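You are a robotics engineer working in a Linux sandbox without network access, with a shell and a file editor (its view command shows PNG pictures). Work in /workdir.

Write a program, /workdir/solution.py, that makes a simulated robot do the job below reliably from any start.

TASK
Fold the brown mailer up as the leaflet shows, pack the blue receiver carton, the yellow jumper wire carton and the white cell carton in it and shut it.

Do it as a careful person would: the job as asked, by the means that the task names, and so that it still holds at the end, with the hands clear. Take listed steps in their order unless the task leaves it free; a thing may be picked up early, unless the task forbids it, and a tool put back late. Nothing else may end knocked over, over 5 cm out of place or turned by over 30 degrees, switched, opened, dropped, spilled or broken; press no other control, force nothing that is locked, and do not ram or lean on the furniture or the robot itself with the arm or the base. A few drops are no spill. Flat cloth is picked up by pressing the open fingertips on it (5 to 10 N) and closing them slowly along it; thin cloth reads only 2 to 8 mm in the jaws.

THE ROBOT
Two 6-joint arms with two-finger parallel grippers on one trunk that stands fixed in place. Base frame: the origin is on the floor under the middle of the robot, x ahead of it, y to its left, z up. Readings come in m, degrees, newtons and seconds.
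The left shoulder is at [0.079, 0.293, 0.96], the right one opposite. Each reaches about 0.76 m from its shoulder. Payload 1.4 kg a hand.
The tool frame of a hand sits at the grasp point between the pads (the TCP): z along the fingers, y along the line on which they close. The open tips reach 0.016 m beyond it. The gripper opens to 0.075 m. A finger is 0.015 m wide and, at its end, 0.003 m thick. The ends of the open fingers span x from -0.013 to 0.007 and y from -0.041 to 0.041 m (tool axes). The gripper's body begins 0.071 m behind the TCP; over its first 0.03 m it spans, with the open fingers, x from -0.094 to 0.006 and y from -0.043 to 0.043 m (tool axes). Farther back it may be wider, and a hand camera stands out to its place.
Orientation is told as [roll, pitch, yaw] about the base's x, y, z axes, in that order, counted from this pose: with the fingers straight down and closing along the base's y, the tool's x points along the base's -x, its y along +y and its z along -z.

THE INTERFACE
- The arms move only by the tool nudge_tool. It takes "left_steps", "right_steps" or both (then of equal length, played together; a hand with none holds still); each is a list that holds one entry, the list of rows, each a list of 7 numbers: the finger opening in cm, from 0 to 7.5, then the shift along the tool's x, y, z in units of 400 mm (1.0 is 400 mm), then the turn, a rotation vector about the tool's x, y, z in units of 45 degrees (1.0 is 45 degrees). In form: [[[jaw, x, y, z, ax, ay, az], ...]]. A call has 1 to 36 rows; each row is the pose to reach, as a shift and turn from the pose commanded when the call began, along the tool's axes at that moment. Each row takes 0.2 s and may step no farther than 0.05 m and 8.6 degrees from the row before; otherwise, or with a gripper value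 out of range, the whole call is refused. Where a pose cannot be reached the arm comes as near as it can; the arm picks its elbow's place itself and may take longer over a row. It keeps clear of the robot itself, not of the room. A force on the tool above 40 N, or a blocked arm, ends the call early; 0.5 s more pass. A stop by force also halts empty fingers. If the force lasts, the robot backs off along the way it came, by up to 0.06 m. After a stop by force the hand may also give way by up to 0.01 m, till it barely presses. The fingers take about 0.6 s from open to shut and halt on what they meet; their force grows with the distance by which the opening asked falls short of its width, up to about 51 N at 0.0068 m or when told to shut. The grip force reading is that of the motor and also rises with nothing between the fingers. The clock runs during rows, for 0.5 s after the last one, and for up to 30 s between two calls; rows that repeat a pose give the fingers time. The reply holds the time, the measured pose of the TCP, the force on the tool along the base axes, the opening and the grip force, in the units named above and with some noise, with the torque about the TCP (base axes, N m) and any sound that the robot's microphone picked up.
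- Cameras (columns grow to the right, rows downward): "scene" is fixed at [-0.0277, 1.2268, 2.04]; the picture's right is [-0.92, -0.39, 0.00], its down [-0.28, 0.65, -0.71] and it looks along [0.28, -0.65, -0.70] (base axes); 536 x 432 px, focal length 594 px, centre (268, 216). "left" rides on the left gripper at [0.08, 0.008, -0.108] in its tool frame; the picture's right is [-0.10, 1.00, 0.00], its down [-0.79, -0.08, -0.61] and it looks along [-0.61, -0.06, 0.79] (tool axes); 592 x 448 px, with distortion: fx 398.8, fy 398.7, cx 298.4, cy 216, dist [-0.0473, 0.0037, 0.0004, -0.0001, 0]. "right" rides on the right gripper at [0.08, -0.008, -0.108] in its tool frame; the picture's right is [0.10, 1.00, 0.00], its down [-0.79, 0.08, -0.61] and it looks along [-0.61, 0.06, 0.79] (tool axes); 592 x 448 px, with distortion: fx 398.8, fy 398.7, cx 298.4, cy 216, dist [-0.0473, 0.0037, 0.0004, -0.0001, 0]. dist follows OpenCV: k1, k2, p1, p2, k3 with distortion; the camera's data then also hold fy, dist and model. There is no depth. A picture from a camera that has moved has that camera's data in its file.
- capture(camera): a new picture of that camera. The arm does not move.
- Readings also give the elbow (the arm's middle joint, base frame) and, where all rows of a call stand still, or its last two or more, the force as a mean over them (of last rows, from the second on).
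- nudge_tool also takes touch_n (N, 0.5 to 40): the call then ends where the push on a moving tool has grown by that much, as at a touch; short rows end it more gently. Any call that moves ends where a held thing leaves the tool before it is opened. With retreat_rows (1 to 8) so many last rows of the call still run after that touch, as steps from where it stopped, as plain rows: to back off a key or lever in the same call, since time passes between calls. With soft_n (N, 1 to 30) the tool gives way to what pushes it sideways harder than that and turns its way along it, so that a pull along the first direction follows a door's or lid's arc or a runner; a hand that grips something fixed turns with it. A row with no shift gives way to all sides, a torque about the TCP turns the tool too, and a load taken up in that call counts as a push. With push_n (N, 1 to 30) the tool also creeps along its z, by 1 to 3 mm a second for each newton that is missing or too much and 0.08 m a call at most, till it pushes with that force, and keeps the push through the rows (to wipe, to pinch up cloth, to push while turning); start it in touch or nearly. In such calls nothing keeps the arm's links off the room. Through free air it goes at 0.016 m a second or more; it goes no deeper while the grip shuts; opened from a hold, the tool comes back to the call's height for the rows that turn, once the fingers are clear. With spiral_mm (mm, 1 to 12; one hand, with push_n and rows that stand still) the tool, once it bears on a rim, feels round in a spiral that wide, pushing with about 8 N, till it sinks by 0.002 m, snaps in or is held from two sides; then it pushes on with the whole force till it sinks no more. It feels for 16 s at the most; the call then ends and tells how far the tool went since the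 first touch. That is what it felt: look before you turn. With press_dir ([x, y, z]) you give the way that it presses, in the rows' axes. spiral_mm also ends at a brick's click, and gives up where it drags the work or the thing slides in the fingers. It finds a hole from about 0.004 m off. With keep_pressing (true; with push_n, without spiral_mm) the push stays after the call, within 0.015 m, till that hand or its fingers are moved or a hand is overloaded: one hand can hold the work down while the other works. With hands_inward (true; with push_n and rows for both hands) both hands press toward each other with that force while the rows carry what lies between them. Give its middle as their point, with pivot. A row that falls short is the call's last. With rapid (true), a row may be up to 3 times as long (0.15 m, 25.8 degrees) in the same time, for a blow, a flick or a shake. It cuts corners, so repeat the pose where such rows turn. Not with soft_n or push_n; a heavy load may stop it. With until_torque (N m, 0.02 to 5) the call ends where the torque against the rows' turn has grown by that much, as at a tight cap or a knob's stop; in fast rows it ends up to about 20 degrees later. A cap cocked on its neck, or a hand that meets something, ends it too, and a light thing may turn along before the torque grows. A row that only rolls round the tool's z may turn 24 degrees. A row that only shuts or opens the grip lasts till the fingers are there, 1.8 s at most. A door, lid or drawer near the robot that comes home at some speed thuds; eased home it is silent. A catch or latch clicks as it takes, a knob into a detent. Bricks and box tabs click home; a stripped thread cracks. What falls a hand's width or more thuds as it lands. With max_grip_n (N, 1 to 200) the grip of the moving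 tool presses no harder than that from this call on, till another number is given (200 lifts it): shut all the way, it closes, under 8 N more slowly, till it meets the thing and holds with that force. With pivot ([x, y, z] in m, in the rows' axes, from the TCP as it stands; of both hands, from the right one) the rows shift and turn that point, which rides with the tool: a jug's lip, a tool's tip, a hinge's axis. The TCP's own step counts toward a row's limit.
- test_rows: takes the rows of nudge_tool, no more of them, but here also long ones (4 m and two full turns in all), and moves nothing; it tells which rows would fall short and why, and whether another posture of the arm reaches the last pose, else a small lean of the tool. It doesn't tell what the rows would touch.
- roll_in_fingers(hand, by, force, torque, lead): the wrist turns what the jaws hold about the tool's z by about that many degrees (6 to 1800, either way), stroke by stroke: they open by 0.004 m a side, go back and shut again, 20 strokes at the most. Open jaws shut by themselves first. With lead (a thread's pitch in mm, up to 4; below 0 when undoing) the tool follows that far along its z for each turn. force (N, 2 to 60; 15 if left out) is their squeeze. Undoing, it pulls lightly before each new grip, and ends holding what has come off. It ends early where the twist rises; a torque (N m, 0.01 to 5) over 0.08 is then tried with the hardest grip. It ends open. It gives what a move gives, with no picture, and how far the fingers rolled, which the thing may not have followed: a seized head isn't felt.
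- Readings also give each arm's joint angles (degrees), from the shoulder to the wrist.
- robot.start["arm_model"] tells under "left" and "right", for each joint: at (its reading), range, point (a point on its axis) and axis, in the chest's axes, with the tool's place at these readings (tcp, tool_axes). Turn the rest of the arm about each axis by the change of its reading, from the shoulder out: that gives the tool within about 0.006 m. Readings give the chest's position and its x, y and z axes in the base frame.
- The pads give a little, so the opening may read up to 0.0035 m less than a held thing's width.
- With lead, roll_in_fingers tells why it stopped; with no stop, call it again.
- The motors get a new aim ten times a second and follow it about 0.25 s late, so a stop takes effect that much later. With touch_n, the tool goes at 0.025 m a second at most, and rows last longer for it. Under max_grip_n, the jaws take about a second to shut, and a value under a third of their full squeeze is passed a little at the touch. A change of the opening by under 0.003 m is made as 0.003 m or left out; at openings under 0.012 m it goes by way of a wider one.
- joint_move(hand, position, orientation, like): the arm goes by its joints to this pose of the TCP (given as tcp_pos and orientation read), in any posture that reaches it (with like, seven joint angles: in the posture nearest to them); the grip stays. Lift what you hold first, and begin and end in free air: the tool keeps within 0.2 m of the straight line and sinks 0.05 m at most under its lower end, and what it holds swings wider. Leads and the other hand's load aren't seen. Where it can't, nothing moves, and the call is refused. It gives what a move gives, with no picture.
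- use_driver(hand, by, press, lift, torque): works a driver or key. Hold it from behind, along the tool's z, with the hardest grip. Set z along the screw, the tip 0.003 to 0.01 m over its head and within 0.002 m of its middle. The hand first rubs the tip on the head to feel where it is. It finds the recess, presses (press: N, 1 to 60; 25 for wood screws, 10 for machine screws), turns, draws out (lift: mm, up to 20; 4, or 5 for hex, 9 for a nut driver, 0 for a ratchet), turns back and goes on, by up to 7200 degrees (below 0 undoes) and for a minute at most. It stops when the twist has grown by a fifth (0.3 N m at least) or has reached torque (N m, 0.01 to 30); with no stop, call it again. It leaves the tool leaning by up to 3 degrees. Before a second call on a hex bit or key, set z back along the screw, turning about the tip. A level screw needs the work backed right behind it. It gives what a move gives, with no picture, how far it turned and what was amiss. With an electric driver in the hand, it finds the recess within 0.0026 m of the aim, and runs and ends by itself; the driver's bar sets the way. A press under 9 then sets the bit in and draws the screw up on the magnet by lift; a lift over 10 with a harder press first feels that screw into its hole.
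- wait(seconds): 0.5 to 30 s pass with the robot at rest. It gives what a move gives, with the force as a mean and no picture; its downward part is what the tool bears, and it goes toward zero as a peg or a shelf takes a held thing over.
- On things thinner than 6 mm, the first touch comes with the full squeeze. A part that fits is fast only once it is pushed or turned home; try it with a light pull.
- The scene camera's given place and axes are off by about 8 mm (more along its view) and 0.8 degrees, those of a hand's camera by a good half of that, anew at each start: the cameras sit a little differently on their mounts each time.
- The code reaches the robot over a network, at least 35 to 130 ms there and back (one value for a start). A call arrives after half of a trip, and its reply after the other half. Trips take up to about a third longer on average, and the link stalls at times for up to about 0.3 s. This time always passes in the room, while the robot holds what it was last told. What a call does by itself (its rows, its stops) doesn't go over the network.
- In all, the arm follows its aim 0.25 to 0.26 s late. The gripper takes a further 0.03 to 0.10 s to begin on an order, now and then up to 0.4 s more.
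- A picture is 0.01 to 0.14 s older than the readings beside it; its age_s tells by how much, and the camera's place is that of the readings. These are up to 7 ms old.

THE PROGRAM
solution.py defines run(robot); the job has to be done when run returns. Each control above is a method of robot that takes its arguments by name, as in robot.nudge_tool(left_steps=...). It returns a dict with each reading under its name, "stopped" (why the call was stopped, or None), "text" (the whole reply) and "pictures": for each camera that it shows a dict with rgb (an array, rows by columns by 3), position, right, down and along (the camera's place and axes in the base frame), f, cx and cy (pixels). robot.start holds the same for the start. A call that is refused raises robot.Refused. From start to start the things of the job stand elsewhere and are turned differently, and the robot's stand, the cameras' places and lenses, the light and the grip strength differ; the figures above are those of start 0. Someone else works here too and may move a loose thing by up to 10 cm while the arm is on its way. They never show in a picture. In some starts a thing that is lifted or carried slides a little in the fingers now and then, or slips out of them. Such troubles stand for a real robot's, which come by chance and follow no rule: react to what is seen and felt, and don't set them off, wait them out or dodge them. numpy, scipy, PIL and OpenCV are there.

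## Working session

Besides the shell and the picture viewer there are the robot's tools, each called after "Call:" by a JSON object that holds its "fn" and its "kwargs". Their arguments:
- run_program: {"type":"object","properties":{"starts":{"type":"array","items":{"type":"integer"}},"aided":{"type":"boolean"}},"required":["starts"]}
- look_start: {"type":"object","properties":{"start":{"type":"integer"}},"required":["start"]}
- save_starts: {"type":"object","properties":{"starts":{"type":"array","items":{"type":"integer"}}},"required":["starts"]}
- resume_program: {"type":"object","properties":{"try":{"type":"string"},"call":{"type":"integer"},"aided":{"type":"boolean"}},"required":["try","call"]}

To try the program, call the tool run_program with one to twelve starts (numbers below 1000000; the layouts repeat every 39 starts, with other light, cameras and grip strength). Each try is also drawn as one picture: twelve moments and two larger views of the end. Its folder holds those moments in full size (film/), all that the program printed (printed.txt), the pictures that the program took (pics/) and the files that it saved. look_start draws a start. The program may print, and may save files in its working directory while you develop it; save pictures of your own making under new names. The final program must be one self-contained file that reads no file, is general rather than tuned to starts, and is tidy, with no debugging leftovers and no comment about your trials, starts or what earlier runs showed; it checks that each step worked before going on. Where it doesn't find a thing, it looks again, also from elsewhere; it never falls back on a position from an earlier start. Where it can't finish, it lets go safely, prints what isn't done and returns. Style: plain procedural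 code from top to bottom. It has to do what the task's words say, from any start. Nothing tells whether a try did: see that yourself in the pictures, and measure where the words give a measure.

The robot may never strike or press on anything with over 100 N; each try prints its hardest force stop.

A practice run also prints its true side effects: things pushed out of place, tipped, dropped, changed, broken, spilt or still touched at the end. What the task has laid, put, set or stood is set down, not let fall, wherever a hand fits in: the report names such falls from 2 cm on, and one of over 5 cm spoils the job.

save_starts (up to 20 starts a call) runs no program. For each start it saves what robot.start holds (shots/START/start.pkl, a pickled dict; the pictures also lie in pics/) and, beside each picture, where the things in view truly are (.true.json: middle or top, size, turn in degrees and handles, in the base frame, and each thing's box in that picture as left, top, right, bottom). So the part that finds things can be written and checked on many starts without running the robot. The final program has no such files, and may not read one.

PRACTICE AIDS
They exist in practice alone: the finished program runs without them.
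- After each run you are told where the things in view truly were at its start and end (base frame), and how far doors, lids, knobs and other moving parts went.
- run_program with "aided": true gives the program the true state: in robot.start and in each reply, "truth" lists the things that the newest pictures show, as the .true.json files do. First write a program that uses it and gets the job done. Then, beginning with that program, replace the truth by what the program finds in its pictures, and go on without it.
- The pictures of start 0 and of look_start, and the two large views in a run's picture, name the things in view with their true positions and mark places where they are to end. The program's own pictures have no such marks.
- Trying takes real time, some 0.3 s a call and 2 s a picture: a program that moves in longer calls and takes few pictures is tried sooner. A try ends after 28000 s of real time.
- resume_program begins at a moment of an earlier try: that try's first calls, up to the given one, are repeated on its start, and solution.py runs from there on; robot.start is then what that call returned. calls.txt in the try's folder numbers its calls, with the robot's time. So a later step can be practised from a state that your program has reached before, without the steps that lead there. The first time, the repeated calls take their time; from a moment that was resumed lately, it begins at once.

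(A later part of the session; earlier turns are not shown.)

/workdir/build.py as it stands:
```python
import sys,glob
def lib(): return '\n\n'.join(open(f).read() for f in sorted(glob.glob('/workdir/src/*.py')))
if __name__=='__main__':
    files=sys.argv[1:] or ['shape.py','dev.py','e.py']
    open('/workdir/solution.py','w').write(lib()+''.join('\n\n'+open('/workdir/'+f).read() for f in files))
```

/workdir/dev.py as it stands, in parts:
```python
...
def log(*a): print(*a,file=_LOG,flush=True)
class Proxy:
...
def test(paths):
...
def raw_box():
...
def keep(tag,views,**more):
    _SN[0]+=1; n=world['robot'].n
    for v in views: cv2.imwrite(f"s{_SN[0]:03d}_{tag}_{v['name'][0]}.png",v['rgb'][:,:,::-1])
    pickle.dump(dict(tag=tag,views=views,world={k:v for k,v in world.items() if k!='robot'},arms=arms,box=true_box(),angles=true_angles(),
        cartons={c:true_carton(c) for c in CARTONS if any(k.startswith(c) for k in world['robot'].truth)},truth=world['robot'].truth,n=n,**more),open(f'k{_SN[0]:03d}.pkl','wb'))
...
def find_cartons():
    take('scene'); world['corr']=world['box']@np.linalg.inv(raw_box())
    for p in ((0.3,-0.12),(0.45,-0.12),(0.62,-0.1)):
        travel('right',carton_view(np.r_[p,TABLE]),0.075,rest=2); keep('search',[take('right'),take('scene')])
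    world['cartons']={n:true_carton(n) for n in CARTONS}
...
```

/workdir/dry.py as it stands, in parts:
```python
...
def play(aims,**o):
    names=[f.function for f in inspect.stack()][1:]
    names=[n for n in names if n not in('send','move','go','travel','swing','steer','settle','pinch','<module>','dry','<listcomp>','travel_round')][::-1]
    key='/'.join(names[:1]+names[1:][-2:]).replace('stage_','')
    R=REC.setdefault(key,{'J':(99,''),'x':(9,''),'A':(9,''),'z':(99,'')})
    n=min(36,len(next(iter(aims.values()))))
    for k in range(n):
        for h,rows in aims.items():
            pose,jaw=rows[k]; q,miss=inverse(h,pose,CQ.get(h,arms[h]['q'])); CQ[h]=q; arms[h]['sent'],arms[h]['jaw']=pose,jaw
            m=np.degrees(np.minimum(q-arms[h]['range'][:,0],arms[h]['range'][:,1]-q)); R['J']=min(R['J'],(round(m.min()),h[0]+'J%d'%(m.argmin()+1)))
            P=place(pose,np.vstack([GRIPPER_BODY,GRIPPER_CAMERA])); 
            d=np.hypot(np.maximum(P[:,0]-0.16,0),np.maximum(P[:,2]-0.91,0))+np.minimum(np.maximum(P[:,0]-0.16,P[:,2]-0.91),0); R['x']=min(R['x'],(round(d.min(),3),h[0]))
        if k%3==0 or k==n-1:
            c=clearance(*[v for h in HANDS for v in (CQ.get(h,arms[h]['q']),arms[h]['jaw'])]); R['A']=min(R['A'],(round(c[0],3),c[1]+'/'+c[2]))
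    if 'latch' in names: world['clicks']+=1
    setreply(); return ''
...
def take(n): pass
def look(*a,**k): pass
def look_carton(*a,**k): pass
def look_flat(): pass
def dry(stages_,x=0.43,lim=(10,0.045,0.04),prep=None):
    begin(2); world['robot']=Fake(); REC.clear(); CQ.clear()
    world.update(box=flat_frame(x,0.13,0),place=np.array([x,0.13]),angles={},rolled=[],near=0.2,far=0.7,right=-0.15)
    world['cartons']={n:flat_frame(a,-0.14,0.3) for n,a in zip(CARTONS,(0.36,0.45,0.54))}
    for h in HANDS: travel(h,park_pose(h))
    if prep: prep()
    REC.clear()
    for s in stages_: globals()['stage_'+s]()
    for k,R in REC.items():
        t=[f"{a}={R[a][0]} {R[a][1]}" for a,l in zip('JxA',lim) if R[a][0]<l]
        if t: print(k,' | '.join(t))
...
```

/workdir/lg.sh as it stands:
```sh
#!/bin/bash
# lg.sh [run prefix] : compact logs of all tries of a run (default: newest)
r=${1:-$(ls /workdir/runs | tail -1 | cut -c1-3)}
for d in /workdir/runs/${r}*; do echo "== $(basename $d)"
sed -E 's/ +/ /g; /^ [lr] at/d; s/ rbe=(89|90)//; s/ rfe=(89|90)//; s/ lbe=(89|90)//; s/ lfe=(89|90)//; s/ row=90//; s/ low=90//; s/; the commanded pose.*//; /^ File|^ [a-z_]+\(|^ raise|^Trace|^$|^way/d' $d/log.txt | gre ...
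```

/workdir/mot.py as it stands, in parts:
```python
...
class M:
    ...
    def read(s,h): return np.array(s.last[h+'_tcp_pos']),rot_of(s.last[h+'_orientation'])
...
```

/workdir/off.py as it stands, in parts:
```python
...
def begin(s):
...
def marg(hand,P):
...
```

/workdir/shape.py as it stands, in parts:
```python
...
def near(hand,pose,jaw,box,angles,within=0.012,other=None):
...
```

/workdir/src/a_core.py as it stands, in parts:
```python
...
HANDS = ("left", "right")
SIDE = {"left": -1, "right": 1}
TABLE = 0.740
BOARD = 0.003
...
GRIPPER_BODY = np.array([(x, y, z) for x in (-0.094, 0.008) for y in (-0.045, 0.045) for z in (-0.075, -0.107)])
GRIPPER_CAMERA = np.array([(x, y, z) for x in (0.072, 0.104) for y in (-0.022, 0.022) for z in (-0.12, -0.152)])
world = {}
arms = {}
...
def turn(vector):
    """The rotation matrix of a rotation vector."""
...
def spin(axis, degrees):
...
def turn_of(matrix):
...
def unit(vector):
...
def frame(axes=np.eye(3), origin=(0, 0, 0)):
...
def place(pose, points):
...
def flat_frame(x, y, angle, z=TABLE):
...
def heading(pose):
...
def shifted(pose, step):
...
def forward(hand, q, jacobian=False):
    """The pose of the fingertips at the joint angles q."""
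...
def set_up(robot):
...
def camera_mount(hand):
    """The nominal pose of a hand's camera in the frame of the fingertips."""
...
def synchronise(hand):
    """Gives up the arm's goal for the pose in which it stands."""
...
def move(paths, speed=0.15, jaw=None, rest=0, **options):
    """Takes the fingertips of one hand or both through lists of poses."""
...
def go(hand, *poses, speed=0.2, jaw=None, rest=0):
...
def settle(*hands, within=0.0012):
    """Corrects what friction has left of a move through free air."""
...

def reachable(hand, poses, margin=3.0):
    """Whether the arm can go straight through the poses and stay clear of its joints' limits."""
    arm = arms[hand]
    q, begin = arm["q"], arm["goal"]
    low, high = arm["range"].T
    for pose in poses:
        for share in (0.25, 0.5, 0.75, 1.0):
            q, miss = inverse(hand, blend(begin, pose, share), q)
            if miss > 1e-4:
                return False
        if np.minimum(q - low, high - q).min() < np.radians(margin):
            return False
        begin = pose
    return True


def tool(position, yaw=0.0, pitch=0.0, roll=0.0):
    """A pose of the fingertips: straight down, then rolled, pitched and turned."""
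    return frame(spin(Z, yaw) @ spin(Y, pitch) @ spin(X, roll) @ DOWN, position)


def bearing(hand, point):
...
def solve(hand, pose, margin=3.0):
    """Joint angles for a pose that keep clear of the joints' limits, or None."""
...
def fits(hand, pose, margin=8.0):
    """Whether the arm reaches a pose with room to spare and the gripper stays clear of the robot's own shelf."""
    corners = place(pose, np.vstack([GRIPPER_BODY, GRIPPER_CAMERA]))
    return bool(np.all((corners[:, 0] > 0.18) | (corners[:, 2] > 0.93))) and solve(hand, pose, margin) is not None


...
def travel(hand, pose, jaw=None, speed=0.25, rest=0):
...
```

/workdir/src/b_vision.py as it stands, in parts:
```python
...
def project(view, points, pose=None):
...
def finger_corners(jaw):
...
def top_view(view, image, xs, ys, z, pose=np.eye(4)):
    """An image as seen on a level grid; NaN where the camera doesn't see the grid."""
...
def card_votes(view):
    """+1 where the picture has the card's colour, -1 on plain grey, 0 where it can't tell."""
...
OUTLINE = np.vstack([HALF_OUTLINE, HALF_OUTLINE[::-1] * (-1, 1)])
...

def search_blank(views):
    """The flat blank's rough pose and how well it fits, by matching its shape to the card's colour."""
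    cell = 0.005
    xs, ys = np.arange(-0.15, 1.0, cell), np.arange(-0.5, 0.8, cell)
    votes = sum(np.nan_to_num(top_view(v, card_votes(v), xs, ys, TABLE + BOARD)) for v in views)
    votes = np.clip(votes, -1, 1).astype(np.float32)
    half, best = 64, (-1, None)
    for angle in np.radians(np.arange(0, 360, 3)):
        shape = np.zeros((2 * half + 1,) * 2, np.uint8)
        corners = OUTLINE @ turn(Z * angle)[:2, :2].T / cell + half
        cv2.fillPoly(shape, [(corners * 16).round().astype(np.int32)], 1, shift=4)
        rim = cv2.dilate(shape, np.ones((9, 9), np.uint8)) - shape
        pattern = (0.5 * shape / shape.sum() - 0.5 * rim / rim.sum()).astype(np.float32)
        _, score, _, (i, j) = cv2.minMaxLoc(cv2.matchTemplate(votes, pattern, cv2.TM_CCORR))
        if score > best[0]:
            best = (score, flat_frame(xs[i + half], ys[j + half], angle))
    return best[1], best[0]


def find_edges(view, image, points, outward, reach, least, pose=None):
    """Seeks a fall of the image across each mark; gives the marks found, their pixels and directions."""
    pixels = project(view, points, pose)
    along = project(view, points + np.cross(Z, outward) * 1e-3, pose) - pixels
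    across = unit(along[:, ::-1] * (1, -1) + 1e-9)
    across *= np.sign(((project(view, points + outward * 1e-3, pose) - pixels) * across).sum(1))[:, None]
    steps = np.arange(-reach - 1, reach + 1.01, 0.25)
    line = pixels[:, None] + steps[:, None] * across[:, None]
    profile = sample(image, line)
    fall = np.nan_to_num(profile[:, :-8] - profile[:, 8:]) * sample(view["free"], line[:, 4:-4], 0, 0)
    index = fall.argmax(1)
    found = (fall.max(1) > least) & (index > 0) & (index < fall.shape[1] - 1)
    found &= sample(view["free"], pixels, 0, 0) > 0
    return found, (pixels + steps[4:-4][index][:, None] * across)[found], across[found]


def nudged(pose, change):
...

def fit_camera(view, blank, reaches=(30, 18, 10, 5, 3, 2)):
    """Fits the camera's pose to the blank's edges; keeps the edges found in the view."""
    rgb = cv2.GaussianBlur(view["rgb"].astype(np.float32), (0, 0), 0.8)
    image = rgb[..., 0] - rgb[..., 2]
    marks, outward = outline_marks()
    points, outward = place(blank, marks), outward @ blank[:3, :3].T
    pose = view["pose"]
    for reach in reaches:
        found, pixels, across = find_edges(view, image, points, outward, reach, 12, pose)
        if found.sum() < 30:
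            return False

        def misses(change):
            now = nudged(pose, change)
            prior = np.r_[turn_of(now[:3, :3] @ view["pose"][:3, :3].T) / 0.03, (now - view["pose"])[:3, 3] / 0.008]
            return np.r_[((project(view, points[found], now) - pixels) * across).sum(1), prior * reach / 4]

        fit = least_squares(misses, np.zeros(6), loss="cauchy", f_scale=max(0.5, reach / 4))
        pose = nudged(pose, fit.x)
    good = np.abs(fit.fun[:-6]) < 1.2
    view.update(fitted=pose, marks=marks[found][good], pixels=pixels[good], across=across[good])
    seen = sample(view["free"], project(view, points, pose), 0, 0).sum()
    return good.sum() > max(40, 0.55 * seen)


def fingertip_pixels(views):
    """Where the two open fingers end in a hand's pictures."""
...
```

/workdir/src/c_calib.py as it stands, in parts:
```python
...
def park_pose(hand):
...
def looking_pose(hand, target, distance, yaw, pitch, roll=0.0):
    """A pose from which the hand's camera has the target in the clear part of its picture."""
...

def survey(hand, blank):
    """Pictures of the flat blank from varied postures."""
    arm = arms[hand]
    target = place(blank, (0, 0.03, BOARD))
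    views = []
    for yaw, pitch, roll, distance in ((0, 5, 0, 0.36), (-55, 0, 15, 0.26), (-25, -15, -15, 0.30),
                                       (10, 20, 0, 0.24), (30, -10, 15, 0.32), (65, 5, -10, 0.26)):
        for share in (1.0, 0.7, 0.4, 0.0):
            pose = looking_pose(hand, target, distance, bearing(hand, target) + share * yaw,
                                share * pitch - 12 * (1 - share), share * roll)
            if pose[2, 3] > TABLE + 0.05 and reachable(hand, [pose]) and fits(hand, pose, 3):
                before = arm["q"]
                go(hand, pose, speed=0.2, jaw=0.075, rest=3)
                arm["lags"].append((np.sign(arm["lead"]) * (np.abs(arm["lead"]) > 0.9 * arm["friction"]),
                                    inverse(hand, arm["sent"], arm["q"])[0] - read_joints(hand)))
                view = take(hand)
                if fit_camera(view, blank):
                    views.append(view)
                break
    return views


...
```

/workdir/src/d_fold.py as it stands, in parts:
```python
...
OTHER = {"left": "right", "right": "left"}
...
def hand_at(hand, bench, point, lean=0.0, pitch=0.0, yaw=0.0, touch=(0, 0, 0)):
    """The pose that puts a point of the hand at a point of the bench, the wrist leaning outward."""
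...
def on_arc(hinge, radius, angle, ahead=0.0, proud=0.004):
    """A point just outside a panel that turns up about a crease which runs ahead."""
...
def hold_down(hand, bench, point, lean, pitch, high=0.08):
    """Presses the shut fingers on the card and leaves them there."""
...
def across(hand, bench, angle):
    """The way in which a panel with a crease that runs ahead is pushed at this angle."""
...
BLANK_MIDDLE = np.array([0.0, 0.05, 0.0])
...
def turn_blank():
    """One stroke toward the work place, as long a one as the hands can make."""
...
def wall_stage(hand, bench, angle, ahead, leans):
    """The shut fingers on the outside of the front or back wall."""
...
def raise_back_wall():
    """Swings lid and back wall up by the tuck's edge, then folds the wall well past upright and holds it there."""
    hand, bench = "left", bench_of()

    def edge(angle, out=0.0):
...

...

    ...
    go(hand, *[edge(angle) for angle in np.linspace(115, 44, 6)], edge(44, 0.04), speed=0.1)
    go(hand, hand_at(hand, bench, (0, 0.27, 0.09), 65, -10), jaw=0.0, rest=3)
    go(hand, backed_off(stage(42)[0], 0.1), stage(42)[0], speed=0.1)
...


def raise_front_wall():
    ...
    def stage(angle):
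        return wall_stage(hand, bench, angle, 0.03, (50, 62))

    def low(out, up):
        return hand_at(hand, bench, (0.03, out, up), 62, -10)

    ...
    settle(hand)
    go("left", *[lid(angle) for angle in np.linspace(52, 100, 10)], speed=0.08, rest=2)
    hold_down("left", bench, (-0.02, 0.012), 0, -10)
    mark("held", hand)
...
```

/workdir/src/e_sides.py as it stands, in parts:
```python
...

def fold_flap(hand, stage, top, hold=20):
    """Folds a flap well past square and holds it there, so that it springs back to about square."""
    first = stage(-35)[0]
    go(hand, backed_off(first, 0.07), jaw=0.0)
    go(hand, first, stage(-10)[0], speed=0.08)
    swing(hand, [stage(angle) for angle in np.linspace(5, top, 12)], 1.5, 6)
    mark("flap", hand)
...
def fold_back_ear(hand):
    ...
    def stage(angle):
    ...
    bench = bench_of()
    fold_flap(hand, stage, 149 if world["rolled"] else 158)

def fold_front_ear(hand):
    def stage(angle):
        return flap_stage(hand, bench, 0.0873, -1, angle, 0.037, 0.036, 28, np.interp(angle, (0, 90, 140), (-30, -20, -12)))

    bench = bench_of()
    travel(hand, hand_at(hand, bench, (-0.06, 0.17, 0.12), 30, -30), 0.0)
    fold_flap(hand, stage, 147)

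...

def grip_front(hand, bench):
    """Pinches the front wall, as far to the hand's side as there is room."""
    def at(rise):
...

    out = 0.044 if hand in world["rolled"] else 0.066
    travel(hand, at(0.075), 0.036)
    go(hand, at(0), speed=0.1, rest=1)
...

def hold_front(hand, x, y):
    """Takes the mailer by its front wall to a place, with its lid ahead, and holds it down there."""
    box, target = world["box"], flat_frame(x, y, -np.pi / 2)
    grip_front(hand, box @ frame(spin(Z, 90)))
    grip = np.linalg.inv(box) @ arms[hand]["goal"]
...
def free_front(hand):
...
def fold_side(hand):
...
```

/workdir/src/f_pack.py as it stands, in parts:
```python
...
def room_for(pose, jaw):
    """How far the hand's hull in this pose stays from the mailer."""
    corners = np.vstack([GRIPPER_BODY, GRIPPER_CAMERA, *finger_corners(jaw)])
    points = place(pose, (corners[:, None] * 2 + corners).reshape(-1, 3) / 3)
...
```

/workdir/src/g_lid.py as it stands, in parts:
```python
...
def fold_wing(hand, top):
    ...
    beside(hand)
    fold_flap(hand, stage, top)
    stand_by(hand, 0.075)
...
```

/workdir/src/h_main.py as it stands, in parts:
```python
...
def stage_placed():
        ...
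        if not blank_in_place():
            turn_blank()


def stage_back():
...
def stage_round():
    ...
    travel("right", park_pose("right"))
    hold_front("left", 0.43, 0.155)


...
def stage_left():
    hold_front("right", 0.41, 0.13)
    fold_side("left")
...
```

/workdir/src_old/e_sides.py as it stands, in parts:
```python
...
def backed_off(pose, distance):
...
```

```bash
cd /workdir && sed -i "s/^def look(\*a,\*\*k): pass/def look(*a,**k): world['angles']=dict(BOXED) if len(world['rolled'])==2 else {}/" dry.py && python3 dry.py 0.43; echo; python3 dry.py 0.40 | head -12
```

```text
back/raise_back_wall J=0 lJ4
front/raise_front_wall J=3 lJ4 | A=0.004 body/f+
round/hold_front/grip_front x=-0.003 l
round/hold_front x=0.016 l
right/fold_side/fold_front_ear x=0.041 r
right/fold_front_ear/fold_flap x=-0.016 r
left/fold_back_ear/fold_flap J=3 lJ4
left/fold_side/fold_front_ear x=0.022 l
left/fold_front_ear/fold_flap x=-0.029 l
left/fold_side/latch x=0.037 l
packed/fetch/pick x=0.027 r
packed/pack/set_down x=0.043 r
tuck/hold_side x=0.043 l
tuck/crease_tuck J=9 rJ4
shut/hold_side x=0.034 r
shut/leave x=0.042 r

back/raise_back_wall J=0 lJ4
front/raise_front_wall J=7 lJ4 | A=0.008 body/f+
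round/hold_front/grip_front x=-0.029 l
round/hold_front x=-0.013 l
right/fold_side/fold_front_ear x=0.041 r
right/fold_front_ear/fold_flap x=-0.016 r
left/fold_back_ear/fold_flap J=3 lJ4
left/fold_side/fold_front_ear x=0.022 l
left/fold_front_ear/fold_flap x=-0.029 l
left/fold_side/latch x=0.037 l
packed/fetch/pick x=0.027 r
packed/pack/set_down x=0.043 r
```

```bash
cd /workdir && cat > e.py <<'E'
@guarded
def run(robot):
    set_up(Proxy(robot))
    for hand in HANDS: synchronise(hand)
    move({hand: [park_pose(hand)] for hand in HANDS}, 0.2, 0.075, 2)
    hand='left'; travel(hand,tool((0.42,0.2,0.88),0,-20))
    for yaw,pitch in ((0,-30),(0,-45),(0,0),(0,20),(-30,-30)):
      for y in (0.3,0.18,0.05):
        out=[]
        for z in (0.75,0.78,0.81,0.84,0.87,0.9):
            xs=np.linspace(0.40,0.19,36)
            t=test({hand:[tool((x,y,z),yaw,pitch) for x in xs]})
            m=re.search(r'row (\d+)[^;\n]*robot',t)
            if not m: out.append(t[:30]); continue
            P=place(tool((xs[int(m.group(1))-1],y,z),yaw,pitch),np.vstack([GRIPPER_CAMERA,GRIPPER_BODY])); k=P[:,0].argmin()
            out.append('%.3f,%.3f'%(P[k,0],P[k,2]))
        log(yaw,pitch,y,*out)
    log(t[:400])
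E
python3 build.py
```

```text
(no output)
```

Call:
{"fn": "run_program", "kwargs": {"starts": [8], "aided": true}}

```text
start 8: the program ran to its end; ended at 29 s after 94 calls; force stops 0; side effects: none; picture: runs/081_start8/film.png
truly, at the start (base frame, m): brown mailer middle [0.325, 0.103, 0.741], turned -52.0 degrees; blue receiver carton middle [0.2, -0.078, 0.748], turned 163.0 degrees; brown mailer inside top [0.328, 0.106, 0.743], turned -52.0 degrees; yellow jumper wire carton middle [0.316, -0.124, 0.748], turned -95.0 degrees; white cell carton middle [0.55, -0.083, 0.749], turned -110.0 degrees; brown mailer back wall middle [0.392, 0.156, 0.741], turned to -0.0 degrees (shut 90.0, open 0.0); brown mailer left outer wall middle [0.249, 0.2, 0.741], turned to -0.0 degrees (shut 90.0, open 0.0); brown mailer front wall middle [0.258, 0.051, 0.741], turned to 0.0 degrees (shut 90.0, open 0.0); brown mailer left back ear middle [0.322, 0.243, 0.741], turned to 0.0 degrees (shut 90.0, open 0.0); brown mailer left front ear middle [0.19, 0.139, 0.741], turned to -0.0 degrees (shut 90.0, open 0.0); brown mailer left wall top middle [0.227, 0.227, 0.741], turned to 0.0 degrees (shut 90.0, open 0.0); brown mailer right outer wall middle [0.4, 0.007, 0.741], turned to -0.0 degrees (shut 90.0, open 0.0); brown mailer left inner wall middle [0.206, 0.254, 0.741], turned to 0.0 degrees (shut 90.0, open 0.0); brown mailer right back ear middle [0.459, 0.068, 0.741], turned to 0.0 degrees (shut 90.0, open 0.0); brown mailer right front ear middle [0.327, -0.036, 0.741], turned to -0.0 degrees (shut 90.0, open 0.0); brown mailer lid middle [0.458, 0.208, 0.741], turned to -0.0 degrees (shut 90.0, open 0.0)
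truly, at the end (base frame, m): brown mailer middle [0.325, 0.103, 0.741], turned -52.0 degrees; blue receiver carton middle [0.2, -0.078, 0.748], turned 163.0 degrees; brown mailer inside top [0.328, 0.106, 0.743], turned -52.0 degrees; yellow jumper wire carton middle [0.316, -0.124, 0.748], turned -95.0 degrees; white cell carton middle [0.55, -0.083, 0.749], turned -110.0 degrees; brown mailer lid middle [0.458, 0.208, 0.741], turned to -0.0 degrees (shut 90.0, open 0.0); brown mailer back wall middle [0.392, 0.156, 0.741], turned to -0.0 degrees (shut 90.0, open 0.0); brown mailer left lid wing middle [0.395, 0.289, 0.741], turned to 0.0 degrees (shut 90.0, open 0.0); brown mailer left back ear middle [0.322, 0.243, 0.741], turned to 0.0 degrees (shut 90.0, open 0.0); brown mailer tuck flap middle [0.521, 0.257, 0.741], turned to -0.0 degrees (shut 90.0, open 0.0); brown mailer right lid wing middle [0.521, 0.127, 0.741], turned to 0.0 degrees (shut 90.0, open 0.0); brown mailer right back ear middle [0.459, 0.068, 0.741], turned to 0.0 degrees (shut 90.0, open 0.0); brown mailer left outer wall middle [0.249, 0.2, 0.741], turned to -0.0 degrees (shut 90.0, open 0.0); brown mailer right outer wall middle [0.4, 0.007, 0.741], turned to -0.0 degrees (shut 90.0, open 0.0); brown mailer left wall top middle [0.227, 0.227, 0.741], turned to 0.0 degrees (shut 90.0, open 0.0); brown mailer front wall middle [0.258, 0.051, 0.741], turned to 0.0 degrees (shut 90.0, open 0.0)
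truly, parts that move: brown mailer back wall turns from 90 (shut) to 0 (open) degrees: -0 at the start, -0 to -0 on the way, -0 at the end; brown mailer left outer wall turns from 90 (shut) to 0 (open) degrees: -0 at the start, -0 to -0 on the way, -0 at the end; brown mailer front wall turns from 90 (shut) to 0 (open) degrees: 0 at the start, 0 to 0 on the way, 0 at the end; brown mailer left back ear turns from 90 (shut) to 0 (open) degrees: 0 at the start, 0 to 0 on the way, 0 at the end; brown mailer left front ear turns from 90 (shut) to 0 (open) degrees: -0 at the start, -0 to -0 on the way, -0 at the end; brown mailer left wall top turns from 90 (shut) to 0 (open) degrees: 0 at the start, 0 to 0 on the way, 0 at the end; brown mailer right outer wall turns from 90 (shut) to 0 (open) degrees: -0 at the start, -0 to -0 on the way, -0 at the end; brown mailer left inner wall turns from 90 (shut) to 0 (open) degrees: 0 at the start, 0 to 0 on the way, 0 at the end
```

```bash
cd /workdir && W=400 ./lg.sh
```

```text
== 081_start8
0 -30 0.3 0.150,0.830 0.150,0.860 0.090,0.890 0.102,0.920 0.114,0.950 0.114,0.980
0 -30 0.18 0.150,0.830 0.150,0.860 0.066,0.890 every row is in reach every row is in reach every row is in reach
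0 -30 0.05 0.150,0.830 0.150,0.860 0.030,0.890 every row is in reach every row is in reach every row is in reach
0 -45 0.3 0.147,0.784 0.147,0.814 0.147,0.844 0.087,0.874 0.093,0.904 0.111,0.934
0 -45 0.18 0.147,0.784 0.147,0.814 0.147,0.844 0.075,0.874 every row is in reach every row is in reach
0 -45 0.05 0.147,0.784 0.147,0.814 0.147,0.844 every row is in reach every row is in reach every row is in reach
0 0 0.3 0.098,0.870 0.104,0.900 0.116,0.930 0.116,0.960 0.110,0.990 0.086,1.020
0 0 0.18 every row is in reach every row is in reach every row is in reach every row is in reach every row is in reach every row is in reach
0 0 0.05 every row is in reach every row is in reach every row is in reach every row is in reach every row is in reach every row is in reach
0 20 0.3 every row is in reach every row is in reach every row is in reach every row is in reach every row is in reach every row is in reach
0 20 0.18 every row is in reach every row is in reach every row is in reach every row is in reach every row is in reach every row is in reach
0 20 0.05 every row is in reach every row is in reach every row is in reach every row is in reach every row is in reach every row is in reach
-30 -30 0.3 0.137,0.830 0.137,0.860 0.065,0.890 0.041,0.920 every row is in reach every row is in reach
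-30 -30 0.18 0.137,0.830 0.137,0.860 0.077,0.890 0.071,0.920 0.089,0.950 0.089,0.980
-30 -30 0.05 0.137,0.830 0.137,0.860 0.059,0.890 0.041,0.920 every row is in reach every row is in reach
every row is in reach
```

```bash
cd /workdir; sed -i 's/P\[:,0\]-0.16/P[:,0]-0.155/g; s/P\[:,2\]-0.91/P[:,2]-0.87/g; s/lim=(10,0.045,0.04)/lim=(10,0.03,0.04)/' dry.py; sed -i 's/(corners\[:, 2\] > 0.93)/(corners[:, 2] > 0.9) \& (corners[:, 0] > 0.13)/' src/a_core.py; python3 dry.py 0.43
```

```text
back/raise_back_wall J=0 lJ4
front/raise_front_wall J=3 lJ4 | A=0.004 body/f+
round/hold_front/grip_front x=0.011 l
round/hold_front x=0.021 l
right/fold_front_ear/fold_flap x=0.005 r
left/fold_back_ear/fold_flap J=3 lJ4
left/fold_front_ear/fold_flap x=-0.011 l
tuck/crease_tuck J=9 rJ4
```

```bash
cd /workdir && python3 - <<'E'
p='src/e_sides.py'; s=open(p).read()
s=s.replace('''def fold_flap(hand, stage, top, hold=20):
    """Folds a flap well past square and holds it there, so that it springs back to about square."""
    first = stage(-35)[0]
    go(hand, backed_off(first, 0.07), jaw=0.0)
    go(hand, first, stage(-10)[0], speed=0.08)
''','''def fold_flap(hand, stage, approach, top, hold=20):
    """Folds a flap well past square and holds it there, so that it springs back to about square."""
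    go(hand, *approach, jaw=0.0, speed=0.12, rest=1)
    settle(hand)
    go(hand, stage(-10)[0], speed=0.08)
''')
s=s.replace('''    fold_flap(hand, stage, 149 if''','''    fold_flap(hand, stage, [backed_off(stage(-35)[0], 0.07), stage(-35)[0]], 149 if''')
s=s.replace('''    travel(hand, hand_at(hand, bench, (-0.06, 0.17, 0.12), 30, -30), 0.0)
    fold_flap(hand, stage, 147)''','''    travel(hand, hand_at(hand, bench, (-0.05, 0.17, 0.12), 30, -25), 0.0)
    fold_flap(hand, stage, [shifted(stage(-20)[0], 0.045 * Z), stage(-20)[0]], 147)''')
s=s.replace("np.interp(angle, (0, 90, 140), (-30, -20, -12))","np.interp(angle, (-20, 20, 90, 140), (-22, -27, -20, -12))")
open(p,'w').write(s)
p='src/g_lid.py'; s=open(p).read()
s=s.replace("fold_flap(hand, stage, top)","fold_flap(hand, stage, [backed_off(stage(-35)[0], 0.07), stage(-35)[0]], top)")
open(p,'w').write(s)
E
cat > o1.py <<'E'
__name__='x'; exec(open('dry.py').read())
from multiprocessing import Pool
import io,contextlib
def job(a):
    hand,x,y=a
    def st():
        world['box']=flat_frame(x,y,-np.pi/2); world['rolled']=[] if hand=='right' else ['right']
        hold_front(OTHER[hand],x,y); fold_side(hand)
    globals()['stage_t']=st
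    f=io.StringIO()
    with contextlib.redirect_stdout(f): dry(['t'],lim=(9,0.03,0.045))
    return f'{a} '+f.getvalue().replace('t/','').replace('fold_','').replace('\n','; ')
with Pool(8) as p:
    for r in p.map(job,[('right',x,y) for x in (0.43,0.45) for y in (0.13,0.155)]+[('left',x,y) for x in (0.41,0.43,0.45) for y in (0.10,0.13,0.16)]): print(r)
E
nproc; time python3 o1.py
```

```text
2Traceback (most recent call last):
  File "/workdir/o1.py", line 14, in <module>
    for r in p.map(job,[('right',x,y) for x in (0.43,0.45) for y in (0.13,0.155)]+[('left',x,y) for x in (0.41,0.43,0.45) for y in (0.10,0.13,0.16)]): print(r)
             ~~~~~^^^^^^^^^^^^^^^^^^^^^^^^^^^^^^^^^^^^^^^^^^^^^^^^^^^^^^^^^^^^^^^^^^^^^^^^^^^^^^^^^^^^^^^^^^^^^^^^^^^^^^^^^^^^^^^^^^^^^^^^^^^^^^^^^^^
    return self._map_async(func, iterable, mapstar, chunksize).get()
           ~~~~~~~~~~~~~~~~~~~~~~~~~~~~~~~~~~~~~~~~~~~~~~~~~~~~~~~^^
    raise self._value
    put(task)
    ~~~^^^^^^
    self._send_bytes(_ForkingPickler.dumps(obj))
                     ~~~~~~~~~~~~~~~~~~~~~^^^^^
    cls(buf, protocol).dump(obj)
    ~~~~~~~~~~~~~~~~~~~~~~~^^^^^
_pickle.PicklingError: Can't pickle <function job at 0x7fb5e0f2b2e0>: import of module 'x' failed

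real	0m0.795s
user	0m0.829s
sys	0m0.131s
```

```bash
cd /workdir && sed -i 's/^with Pool(8) as p:/if 1:/; s/p.map(/map(/' o1.py && time python3 o1.py
```

```text
('right', 0.43, 0.13) 
('right', 0.43, 0.155) 
('right', 0.45, 0.13) 
('right', 0.45, 0.155) 
('left', 0.41, 0.1) job/front_ear/flap x=0.022 l; 
('left', 0.41, 0.13) job/back_ear/flap J=3 lJ4; job/front_ear/flap x=0.022 l; 
('left', 0.41, 0.16) job/back_ear/flap J=0 lJ4; job/front_ear/flap x=0.023 l; 
('left', 0.43, 0.1) job/back_ear/flap J=7 lJ4; 
('left', 0.43, 0.13) job/back_ear/flap J=0 lJ4; 
('left', 0.43, 0.16) job/back_ear/flap J=0 lJ4; 
('left', 0.45, 0.1) job/back_ear/flap J=5 lJ4; 
('left', 0.45, 0.13) job/back_ear/flap J=0 lJ4; 
('left', 0.45, 0.16) job/back_ear/flap J=0 lJ4; 
real	0m36.066s
user	0m36.091s
sys	0m0.148s
```

```bash
cd /workdir && cat > o1.py <<'E'
from off import *
begin(2); box=flat_frame(0.42,0.13,0); b=box
for lp,la,ll in ((-10,-0.02,0),(-25,-0.02,0),(-25,-0.03,0),(-30,-0.03,5)):
  L=hand_at('left',b,(la,0.012,0.004),ll,lp); print('left',lp,la,near('left',L,0,box,{'back':73,'front':0},0.02))
  for rp,ra,lean in ((-10,0.03,50),(0,0.03,50),(0,0.04,55)):
    out=[]
    for a in (90,115,145):
        R=hand_at('right',b,on_arc(0.054,0.05,a,ra),lean,rp); out.append(near('right',R,0,box,{'back':73,'front':a},-1,L))
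    print('  ',rp,ra,lean,out, near('left',L,0,box,{'back':73,'front':145},0.02))
for a in (42,70,100,124,152):
    print(a,marg('left',wall_stage('left',b,a,0,(25,65))[0]))
for a in (5,40,80,115):
    print('edge',a,marg('left',hand_at('left', b, on_arc(0.054, 0.213, a, 0, 0.0015), 48, -15, 0, (0, 0.0375, 0))))
print(marg('left',hand_at('left',b,(0,0.27,0.09),65,-10)),marg('left',backed_off(wall_stage('left',b,42,0,(25,65))[0],0.1)),marg('left',hand_at('left',b,(-0.02,0.22,0.12),30,-10)))
E
python3 o1.py
```

```text
left -10 -0.02 base:-0(f+-0) table:3(f+)
   -10 0.03 50 [' ARMS 47 body/f+', ' ARMS 30 body/f+', ' ARMS 17 body/f+'] base:-0(f+-0) front:4(f-36) table:3(f+)
   0 0.03 50 [' ARMS 47 body/f+', ' ARMS 31 body/f+', ' ARMS 19 body/f+'] base:-0(f+-0) front:4(f-36) table:3(f+)
   0 0.04 55 [' ARMS 50 body/f+', ' ARMS 35 f-/f+', ' ARMS 25 body/f+'] base:-0(f+-0) front:4(f-36) table:3(f+)
left -25 -0.02 base:-1(f-0) lid:19(body83) table:1(f+)
   -10 0.03 50 ['', ' ARMS 37 body/f+', ' ARMS 18 body/body'] base:-1(f-0) front:3(f-40) lid:19(body83) table:1(f+)
   0 0.03 50 ['', ' ARMS 39 body/f+', ' ARMS 20 body/body'] base:-1(f-0) front:3(f-40) lid:19(body83) table:1(f+)
   0 0.04 55 ['', ' ARMS 46 body/f+', ' ARMS 28 body/body'] base:-1(f-0) front:3(f-40) lid:19(body83) table:1(f+)
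left -25 -0.03 base:-1(f-0) lid:19(body83) table:1(f+)
   -10 0.03 50 ['', ' ARMS 38 body/f+', ' ARMS 19 body/body'] base:-1(f-0) front:3(f-40) lid:19(body83) table:1(f+)
   0 0.03 50 ['', ' ARMS 41 body/f+', ' ARMS 20 body/body'] base:-1(f-0) front:3(f-40) lid:19(body83) table:1(f+)
   0 0.04 55 ['', ' ARMS 48 body/f+', ' ARMS 30 body/body'] base:-1(f-0) front:3(f-40) lid:19(body83) table:1(f+)
left -30 -0.03 base:-1(f-0) back:12(body83) lid:11(body83) back ear-:15(body83) wing-:11(body83) table:1(f+)
   -10 0.03 50 ['', '', ' ARMS 29 body/body'] base:-1(f-0) front:5(f-40) back:12(body83) lid:11(body83) back ear-:15(body83) wing-:11(body83) table:1(f+)
   0 0.03 50 ['', '', ' ARMS 34 body/body'] base:-1(f-0) front:5(f-40) back:12(body83) lid:11(body83) back ear-:15(body83) wing-:11(body83) table:1(f+)
   0 0.04 55 ['', '', ' ARMS 45 body/body'] base:-1(f-0) front:5(f-40) back:12(body83) lid:11(body83) back ear-:15(body83) wing-:11(body83) table:1(f+)
42 23 J5
70 43 J5
100 63 J4
124 65 J3
152 65 J3
edge 5 34 J4
edge 40 25 J4
edge 80 37 J4
edge 115 49 J5
  -   18 J4 32 J4
```

```bash
cd /workdir && python3 - <<'E'
p='src/d_fold.py'; s=open(p).read()
s=s.replace("(0, 0.27, 0.09), 65, -10)","(0, 0.26, 0.09), 55, -12)")
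s=s.replace("wall_stage(hand, bench, angle, 0.03, (50, 62))","wall_stage(hand, bench, angle, 0.04, (55, 62))").replace("(0.03, out, up), 62, -10)","(0.04, out, up), 62, -10)")
s=s.replace('hold_down("left", bench, (-0.02, 0.012), 0, -10)','hold_down("left", bench, (-0.025, 0.012), 2, -26)')
open(p,'w').write(s)
p='src/e_sides.py'; s=open(p).read()
s=s.replace('''def grip_front(hand, bench):
    """Pinches the front wall, as far to the hand's side as there is room."""''','''def grip_front(hand, bench, out):
    """Pinches the front wall, so far to the hand's side."""''')
s=s.replace('''    out = 0.044 if hand in world["rolled"] else 0.066
''','')
s=s.replace('def hold_front(hand, x, y):','def hold_front(hand, x, y, out=0.044):').replace("grip_front(hand, box @ frame(spin(Z, 90)))","grip_front(hand, box @ frame(spin(Z, 90)), out)")
open(p,'w').write(s)
p='src/h_main.py'; s=open(p).read()
s=s.replace('''    hold_front("left", 0.43, 0.155)
''','''    hold_front("left", 0.43, 0.155, 0.01)
    free_front("left")
    look("left")
    hold_front("left", 0.435, 0.155, 0.066)
''').replace('hold_front("right", 0.41, 0.13)','hold_front("right", 0.42, 0.10)')
s=s.replace('''            turn_blank()
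''','''            turn_blank()
    calibrate_again()
''')
open(p,'w').write(s)

p='src/b_vision.py'; s=open(p).read()
i=s.index('def search_blank'); j=s.index('def find_edges')
s=s[:i]+'''def search_blank(views, near=None):
    """The flat blank's rough pose and how well it fits, by matching its shape to the card's colour."""
    cell, half = 0.005, 64
    xs, ys, angles = np.arange(-0.15, 1.0, cell), np.arange(-0.5, 0.8, cell), np.radians(np.arange(0, 360, 3))
    if near is not None:
        xs, ys = (near[axis, 3] + cell * np.arange(-half - 12, half + 13) for axis in (0, 1))
        angles = heading(near) + np.radians(np.arange(-12, 13, 2))
    votes = sum(np.nan_to_num(top_view(v, card_votes(v), xs, ys, TABLE + BOARD)) for v in views)
    votes, best = np.clip(votes, -1, 1).astype(np.float32), (-1, None)
    for angle in angles:
        shape = np.zeros((2 * half + 1,) * 2, np.uint8)
        corners = OUTLINE @ turn(Z * angle)[:2, :2].T / cell + half
        cv2.fillPoly(shape, [(corners * 16).round().astype(np.int32)], 1, shift=4)
        rim = cv2.dilate(shape, np.ones((9, 9), np.uint8)) - shape
        pattern = (0.5 * shape / shape.sum() - 0.5 * rim / rim.sum()).astype(np.float32)
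        _, score, _, (i, j) = cv2.minMaxLoc(cv2.matchTemplate(votes, pattern, cv2.TM_CCORR))
        if score > best[0]:
            best = (score, flat_frame(xs[i + half], ys[j + half], angle))
    return best[1], best[0]


'''+s[j:]
s=s.replace('''def fit_camera(view, blank, reaches=(30, 18, 10, 5, 3, 2)):
    """Fits the camera's pose to the blank's edges; keeps the edges found in the view."""''','''def fit_camera(view, blank, reaches=(20, 12, 8, 5, 3, 2)):
    """Fits the camera's pose to the blank's edges, and keeps in the view how the camera sees the blank."""''')
s=s.replace('''    view.update(fitted=pose, marks=marks[found][good], pixels=pixels[good], across=across[good])
''','''    view["sees"] = np.linalg.inv(pose) @ blank
''').replace("    return good.sum() > max(40, 0.55 * seen)","    log('fit', view['name'], good.sum(), seen)\n    return good.sum() > max(40, 0.55 * seen)")
open(p,'w').write(s)

p='src/c_calib.py'; s=open(p).read()
i=s.index('def survey')
s=s[:i]+'''def hand_corners(jaw=0.075):
    return np.vstack([GRIPPER_BODY, GRIPPER_CAMERA, *finger_corners(jaw)])


def survey(blank, count):
    """Pictures of the flat blank by each hand in turn, from postures that differ as much as they can."""
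    views = []
    for hand in HANDS:
        middle = place(blank, BLANK_MIDDLE)
        target = middle + 0.04 * unit((arms[hand]["point"][0] - middle) * (1, 1, 0))
        poses = [looking_pose(hand, target, distance, bearing(hand, target) + yaw, pitch, roll) for distance in (0.27, 0.34)
                 for yaw in (-60, -30, 0, 30, 60) for pitch in (-25, -5, 15) for roll in (-25, 0, 25)]
        corners = [place(pose, hand_corners()) for pose in poses]
        poses = [pose for pose, points in zip(poses, corners) if points[:, 2].min() > TABLE + 0.06 and points[:, 0].max() < 0.62
                 and (SIDE[hand] * points[:, 1]).max() < 0.22 and fits(hand, pose)]
        postures, used = np.array([solve(hand, pose) for pose in poses]), [view["q"] for view in world["views"] if view["name"] == hand]
        for _ in range(min(count, len(poses))):
            news = np.min([np.linalg.norm(postures - q, axis=1) for q in used or [arms[hand]["q"]]], axis=0)
            used.append(postures[news.argmax()])
            travel(hand, poses[news.argmax()], 0.075, rest=2)
            view = take(hand)
            if fit_camera(view, search_blank([view], blank)[0]):
                views.append(view)
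        travel(hand, park_pose(hand))
    return views


def calibrate(views, blank):
    """Adds pictures of the blank at one place; fits the joints' zero errors, the cameras' mounts and that place."""
    world["views"] += [dict(view, blank=len(world["blanks"])) for view in views]
    world["blanks"].append(np.r_[blank[:2, 3], heading(blank)])
    own = {hand: [view for view in world["views"] if view["name"] == hand] for hand in HANDS}
    tips = {hand: fingertip_pixels(own[hand]) for hand in HANDS}
    tip_marks = np.array([(0.0047, side * (0.0375 + 0.0012), 0) for side in (-1, 1)])
    middle = np.array([0, 0.03, BOARD])

    def misses(values):
        backs, result = [np.linalg.inv(flat_frame(*row)) for row in values[24:].reshape(-1, 3)], []
        for hand, part in zip(HANDS, values[:24].reshape(2, 12)):
            mount = nudged(camera_mount(hand), part[6:])
            result += [part[:6] / 0.025, part[6:9] / 0.006, part[9:] / 0.003,
                       (project(own[hand][0], tip_marks, mount) - tips[hand]).ravel() / 0.5]
            for view in own[hand]:
                error = backs[view["blank"]] @ forward(hand, view["q"] + part[:6]) @ mount @ view["sees"]
                result += [(place(error, middle) - middle) / 0.0008, turn_of(error[:3, :3]) / 0.005]
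        return np.concatenate(result)

    fit = least_squares(misses, np.r_[np.zeros(24), np.ravel(world["blanks"])], loss="soft_l1", f_scale=2.0, x_scale=0.01)
    for hand, part in zip(HANDS, fit.x[:24].reshape(2, 12)):
        arm = arms[hand]
        log(hand, np.degrees(part[:6]), np.degrees(part[6:9]), part[9:] * 1000)
        arm["q"] = arm["q"] - arm["offset"] + part[:6]
        arm.update(offset=part[:6], mount=nudged(camera_mount(hand), part[6:]), calibrated=True, goal=forward(hand, arm["q"]))
    world.update(box=flat_frame(*fit.x[-3:]), angles={})
    log("calibrated", len(views), np.sqrt(np.mean(fit.fun ** 2)), np.abs(fit.fun).max(), fit.x[-3:])
    scene = take("scene")
    if fit_camera(scene, search_blank([scene], world["box"])[0], (5, 3, 2)):
        world["scene"] = world["box"] @ np.linalg.inv(scene["sees"])


def find_mailer():
    """Finds the flat blank and calibrates both arms and all cameras on it."""
    for hand in HANDS:
        synchronise(hand)
    move({hand: [park_pose(hand)] for hand in HANDS}, 0.2, 0.075, 2)
    world.update(views=[], blanks=[])
    blank, score = search_blank([take(name) for name in ("scene", *HANDS)])
    log("search", score)
    calibrate(survey(blank, 5), blank)
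    found_box()


def calibrate_again():
    for hand in HANDS:
        travel(hand, park_pose(hand))
    calibrate(survey(world["box"], 4), world["box"])
    found_box()
'''
open(p,'w').write(s)
p='src/f_pack.py'; s=open(p).read()
s=s.replace("corners = np.vstack([GRIPPER_BODY, GRIPPER_CAMERA, *finger_corners(jaw)])","corners = hand_corners(jaw)")
open(p,'w').write(s)
p='src/a_core.py'; s=open(p).read()
i=s.index('def reachable'); j=s.index('def tool(')
s=s[:i]+s[j:]
open(p,'w').write(s)
p='dev.py'; s=open(p).read()
s=s.replace("    take('scene'); world['corr']=world['box']@np.linalg.inv(raw_box())\n","")
s+='''def found_box():
    take('scene'); old=world.get('corr'); world['corr']=world['box']@np.linalg.inv(raw_box())
    if old is not None:
        d=np.linalg.inv(old@raw_box())@world['box']; log('recal moved',np.round(d[:2,3]*1000,1),round(np.degrees(heading(d)),2))
        world['cartons']={n:world['corr']@np.linalg.inv(old)@p for n,p in world['cartons'].items()}
'''
s=s.replace("world={k:v for k,v in world.items() if k!='robot'},arms=arms","world={k:v for k,v in world.items() if k not in('robot','views','reply')},arms=arms")
open(p,'w').write(s)
E
cat >> dry.py <<'E'
E
sed -i "s/^def look_flat(): pass/def look_flat(): pass\ndef calibrate_again(): pass/" dry.py; python3 dry.py 0.41; echo "def run(robot): stages(robot)" > e.py; python3 build.py
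```

```text
back/raise_back_wall J=9 lJ4
front/raise_front_wall J=6 lJ4 | A=0.039 m5/body
front/raise_front_wall/hold_down x=0.028 l
tuck/crease_tuck J=9 rJ4
```

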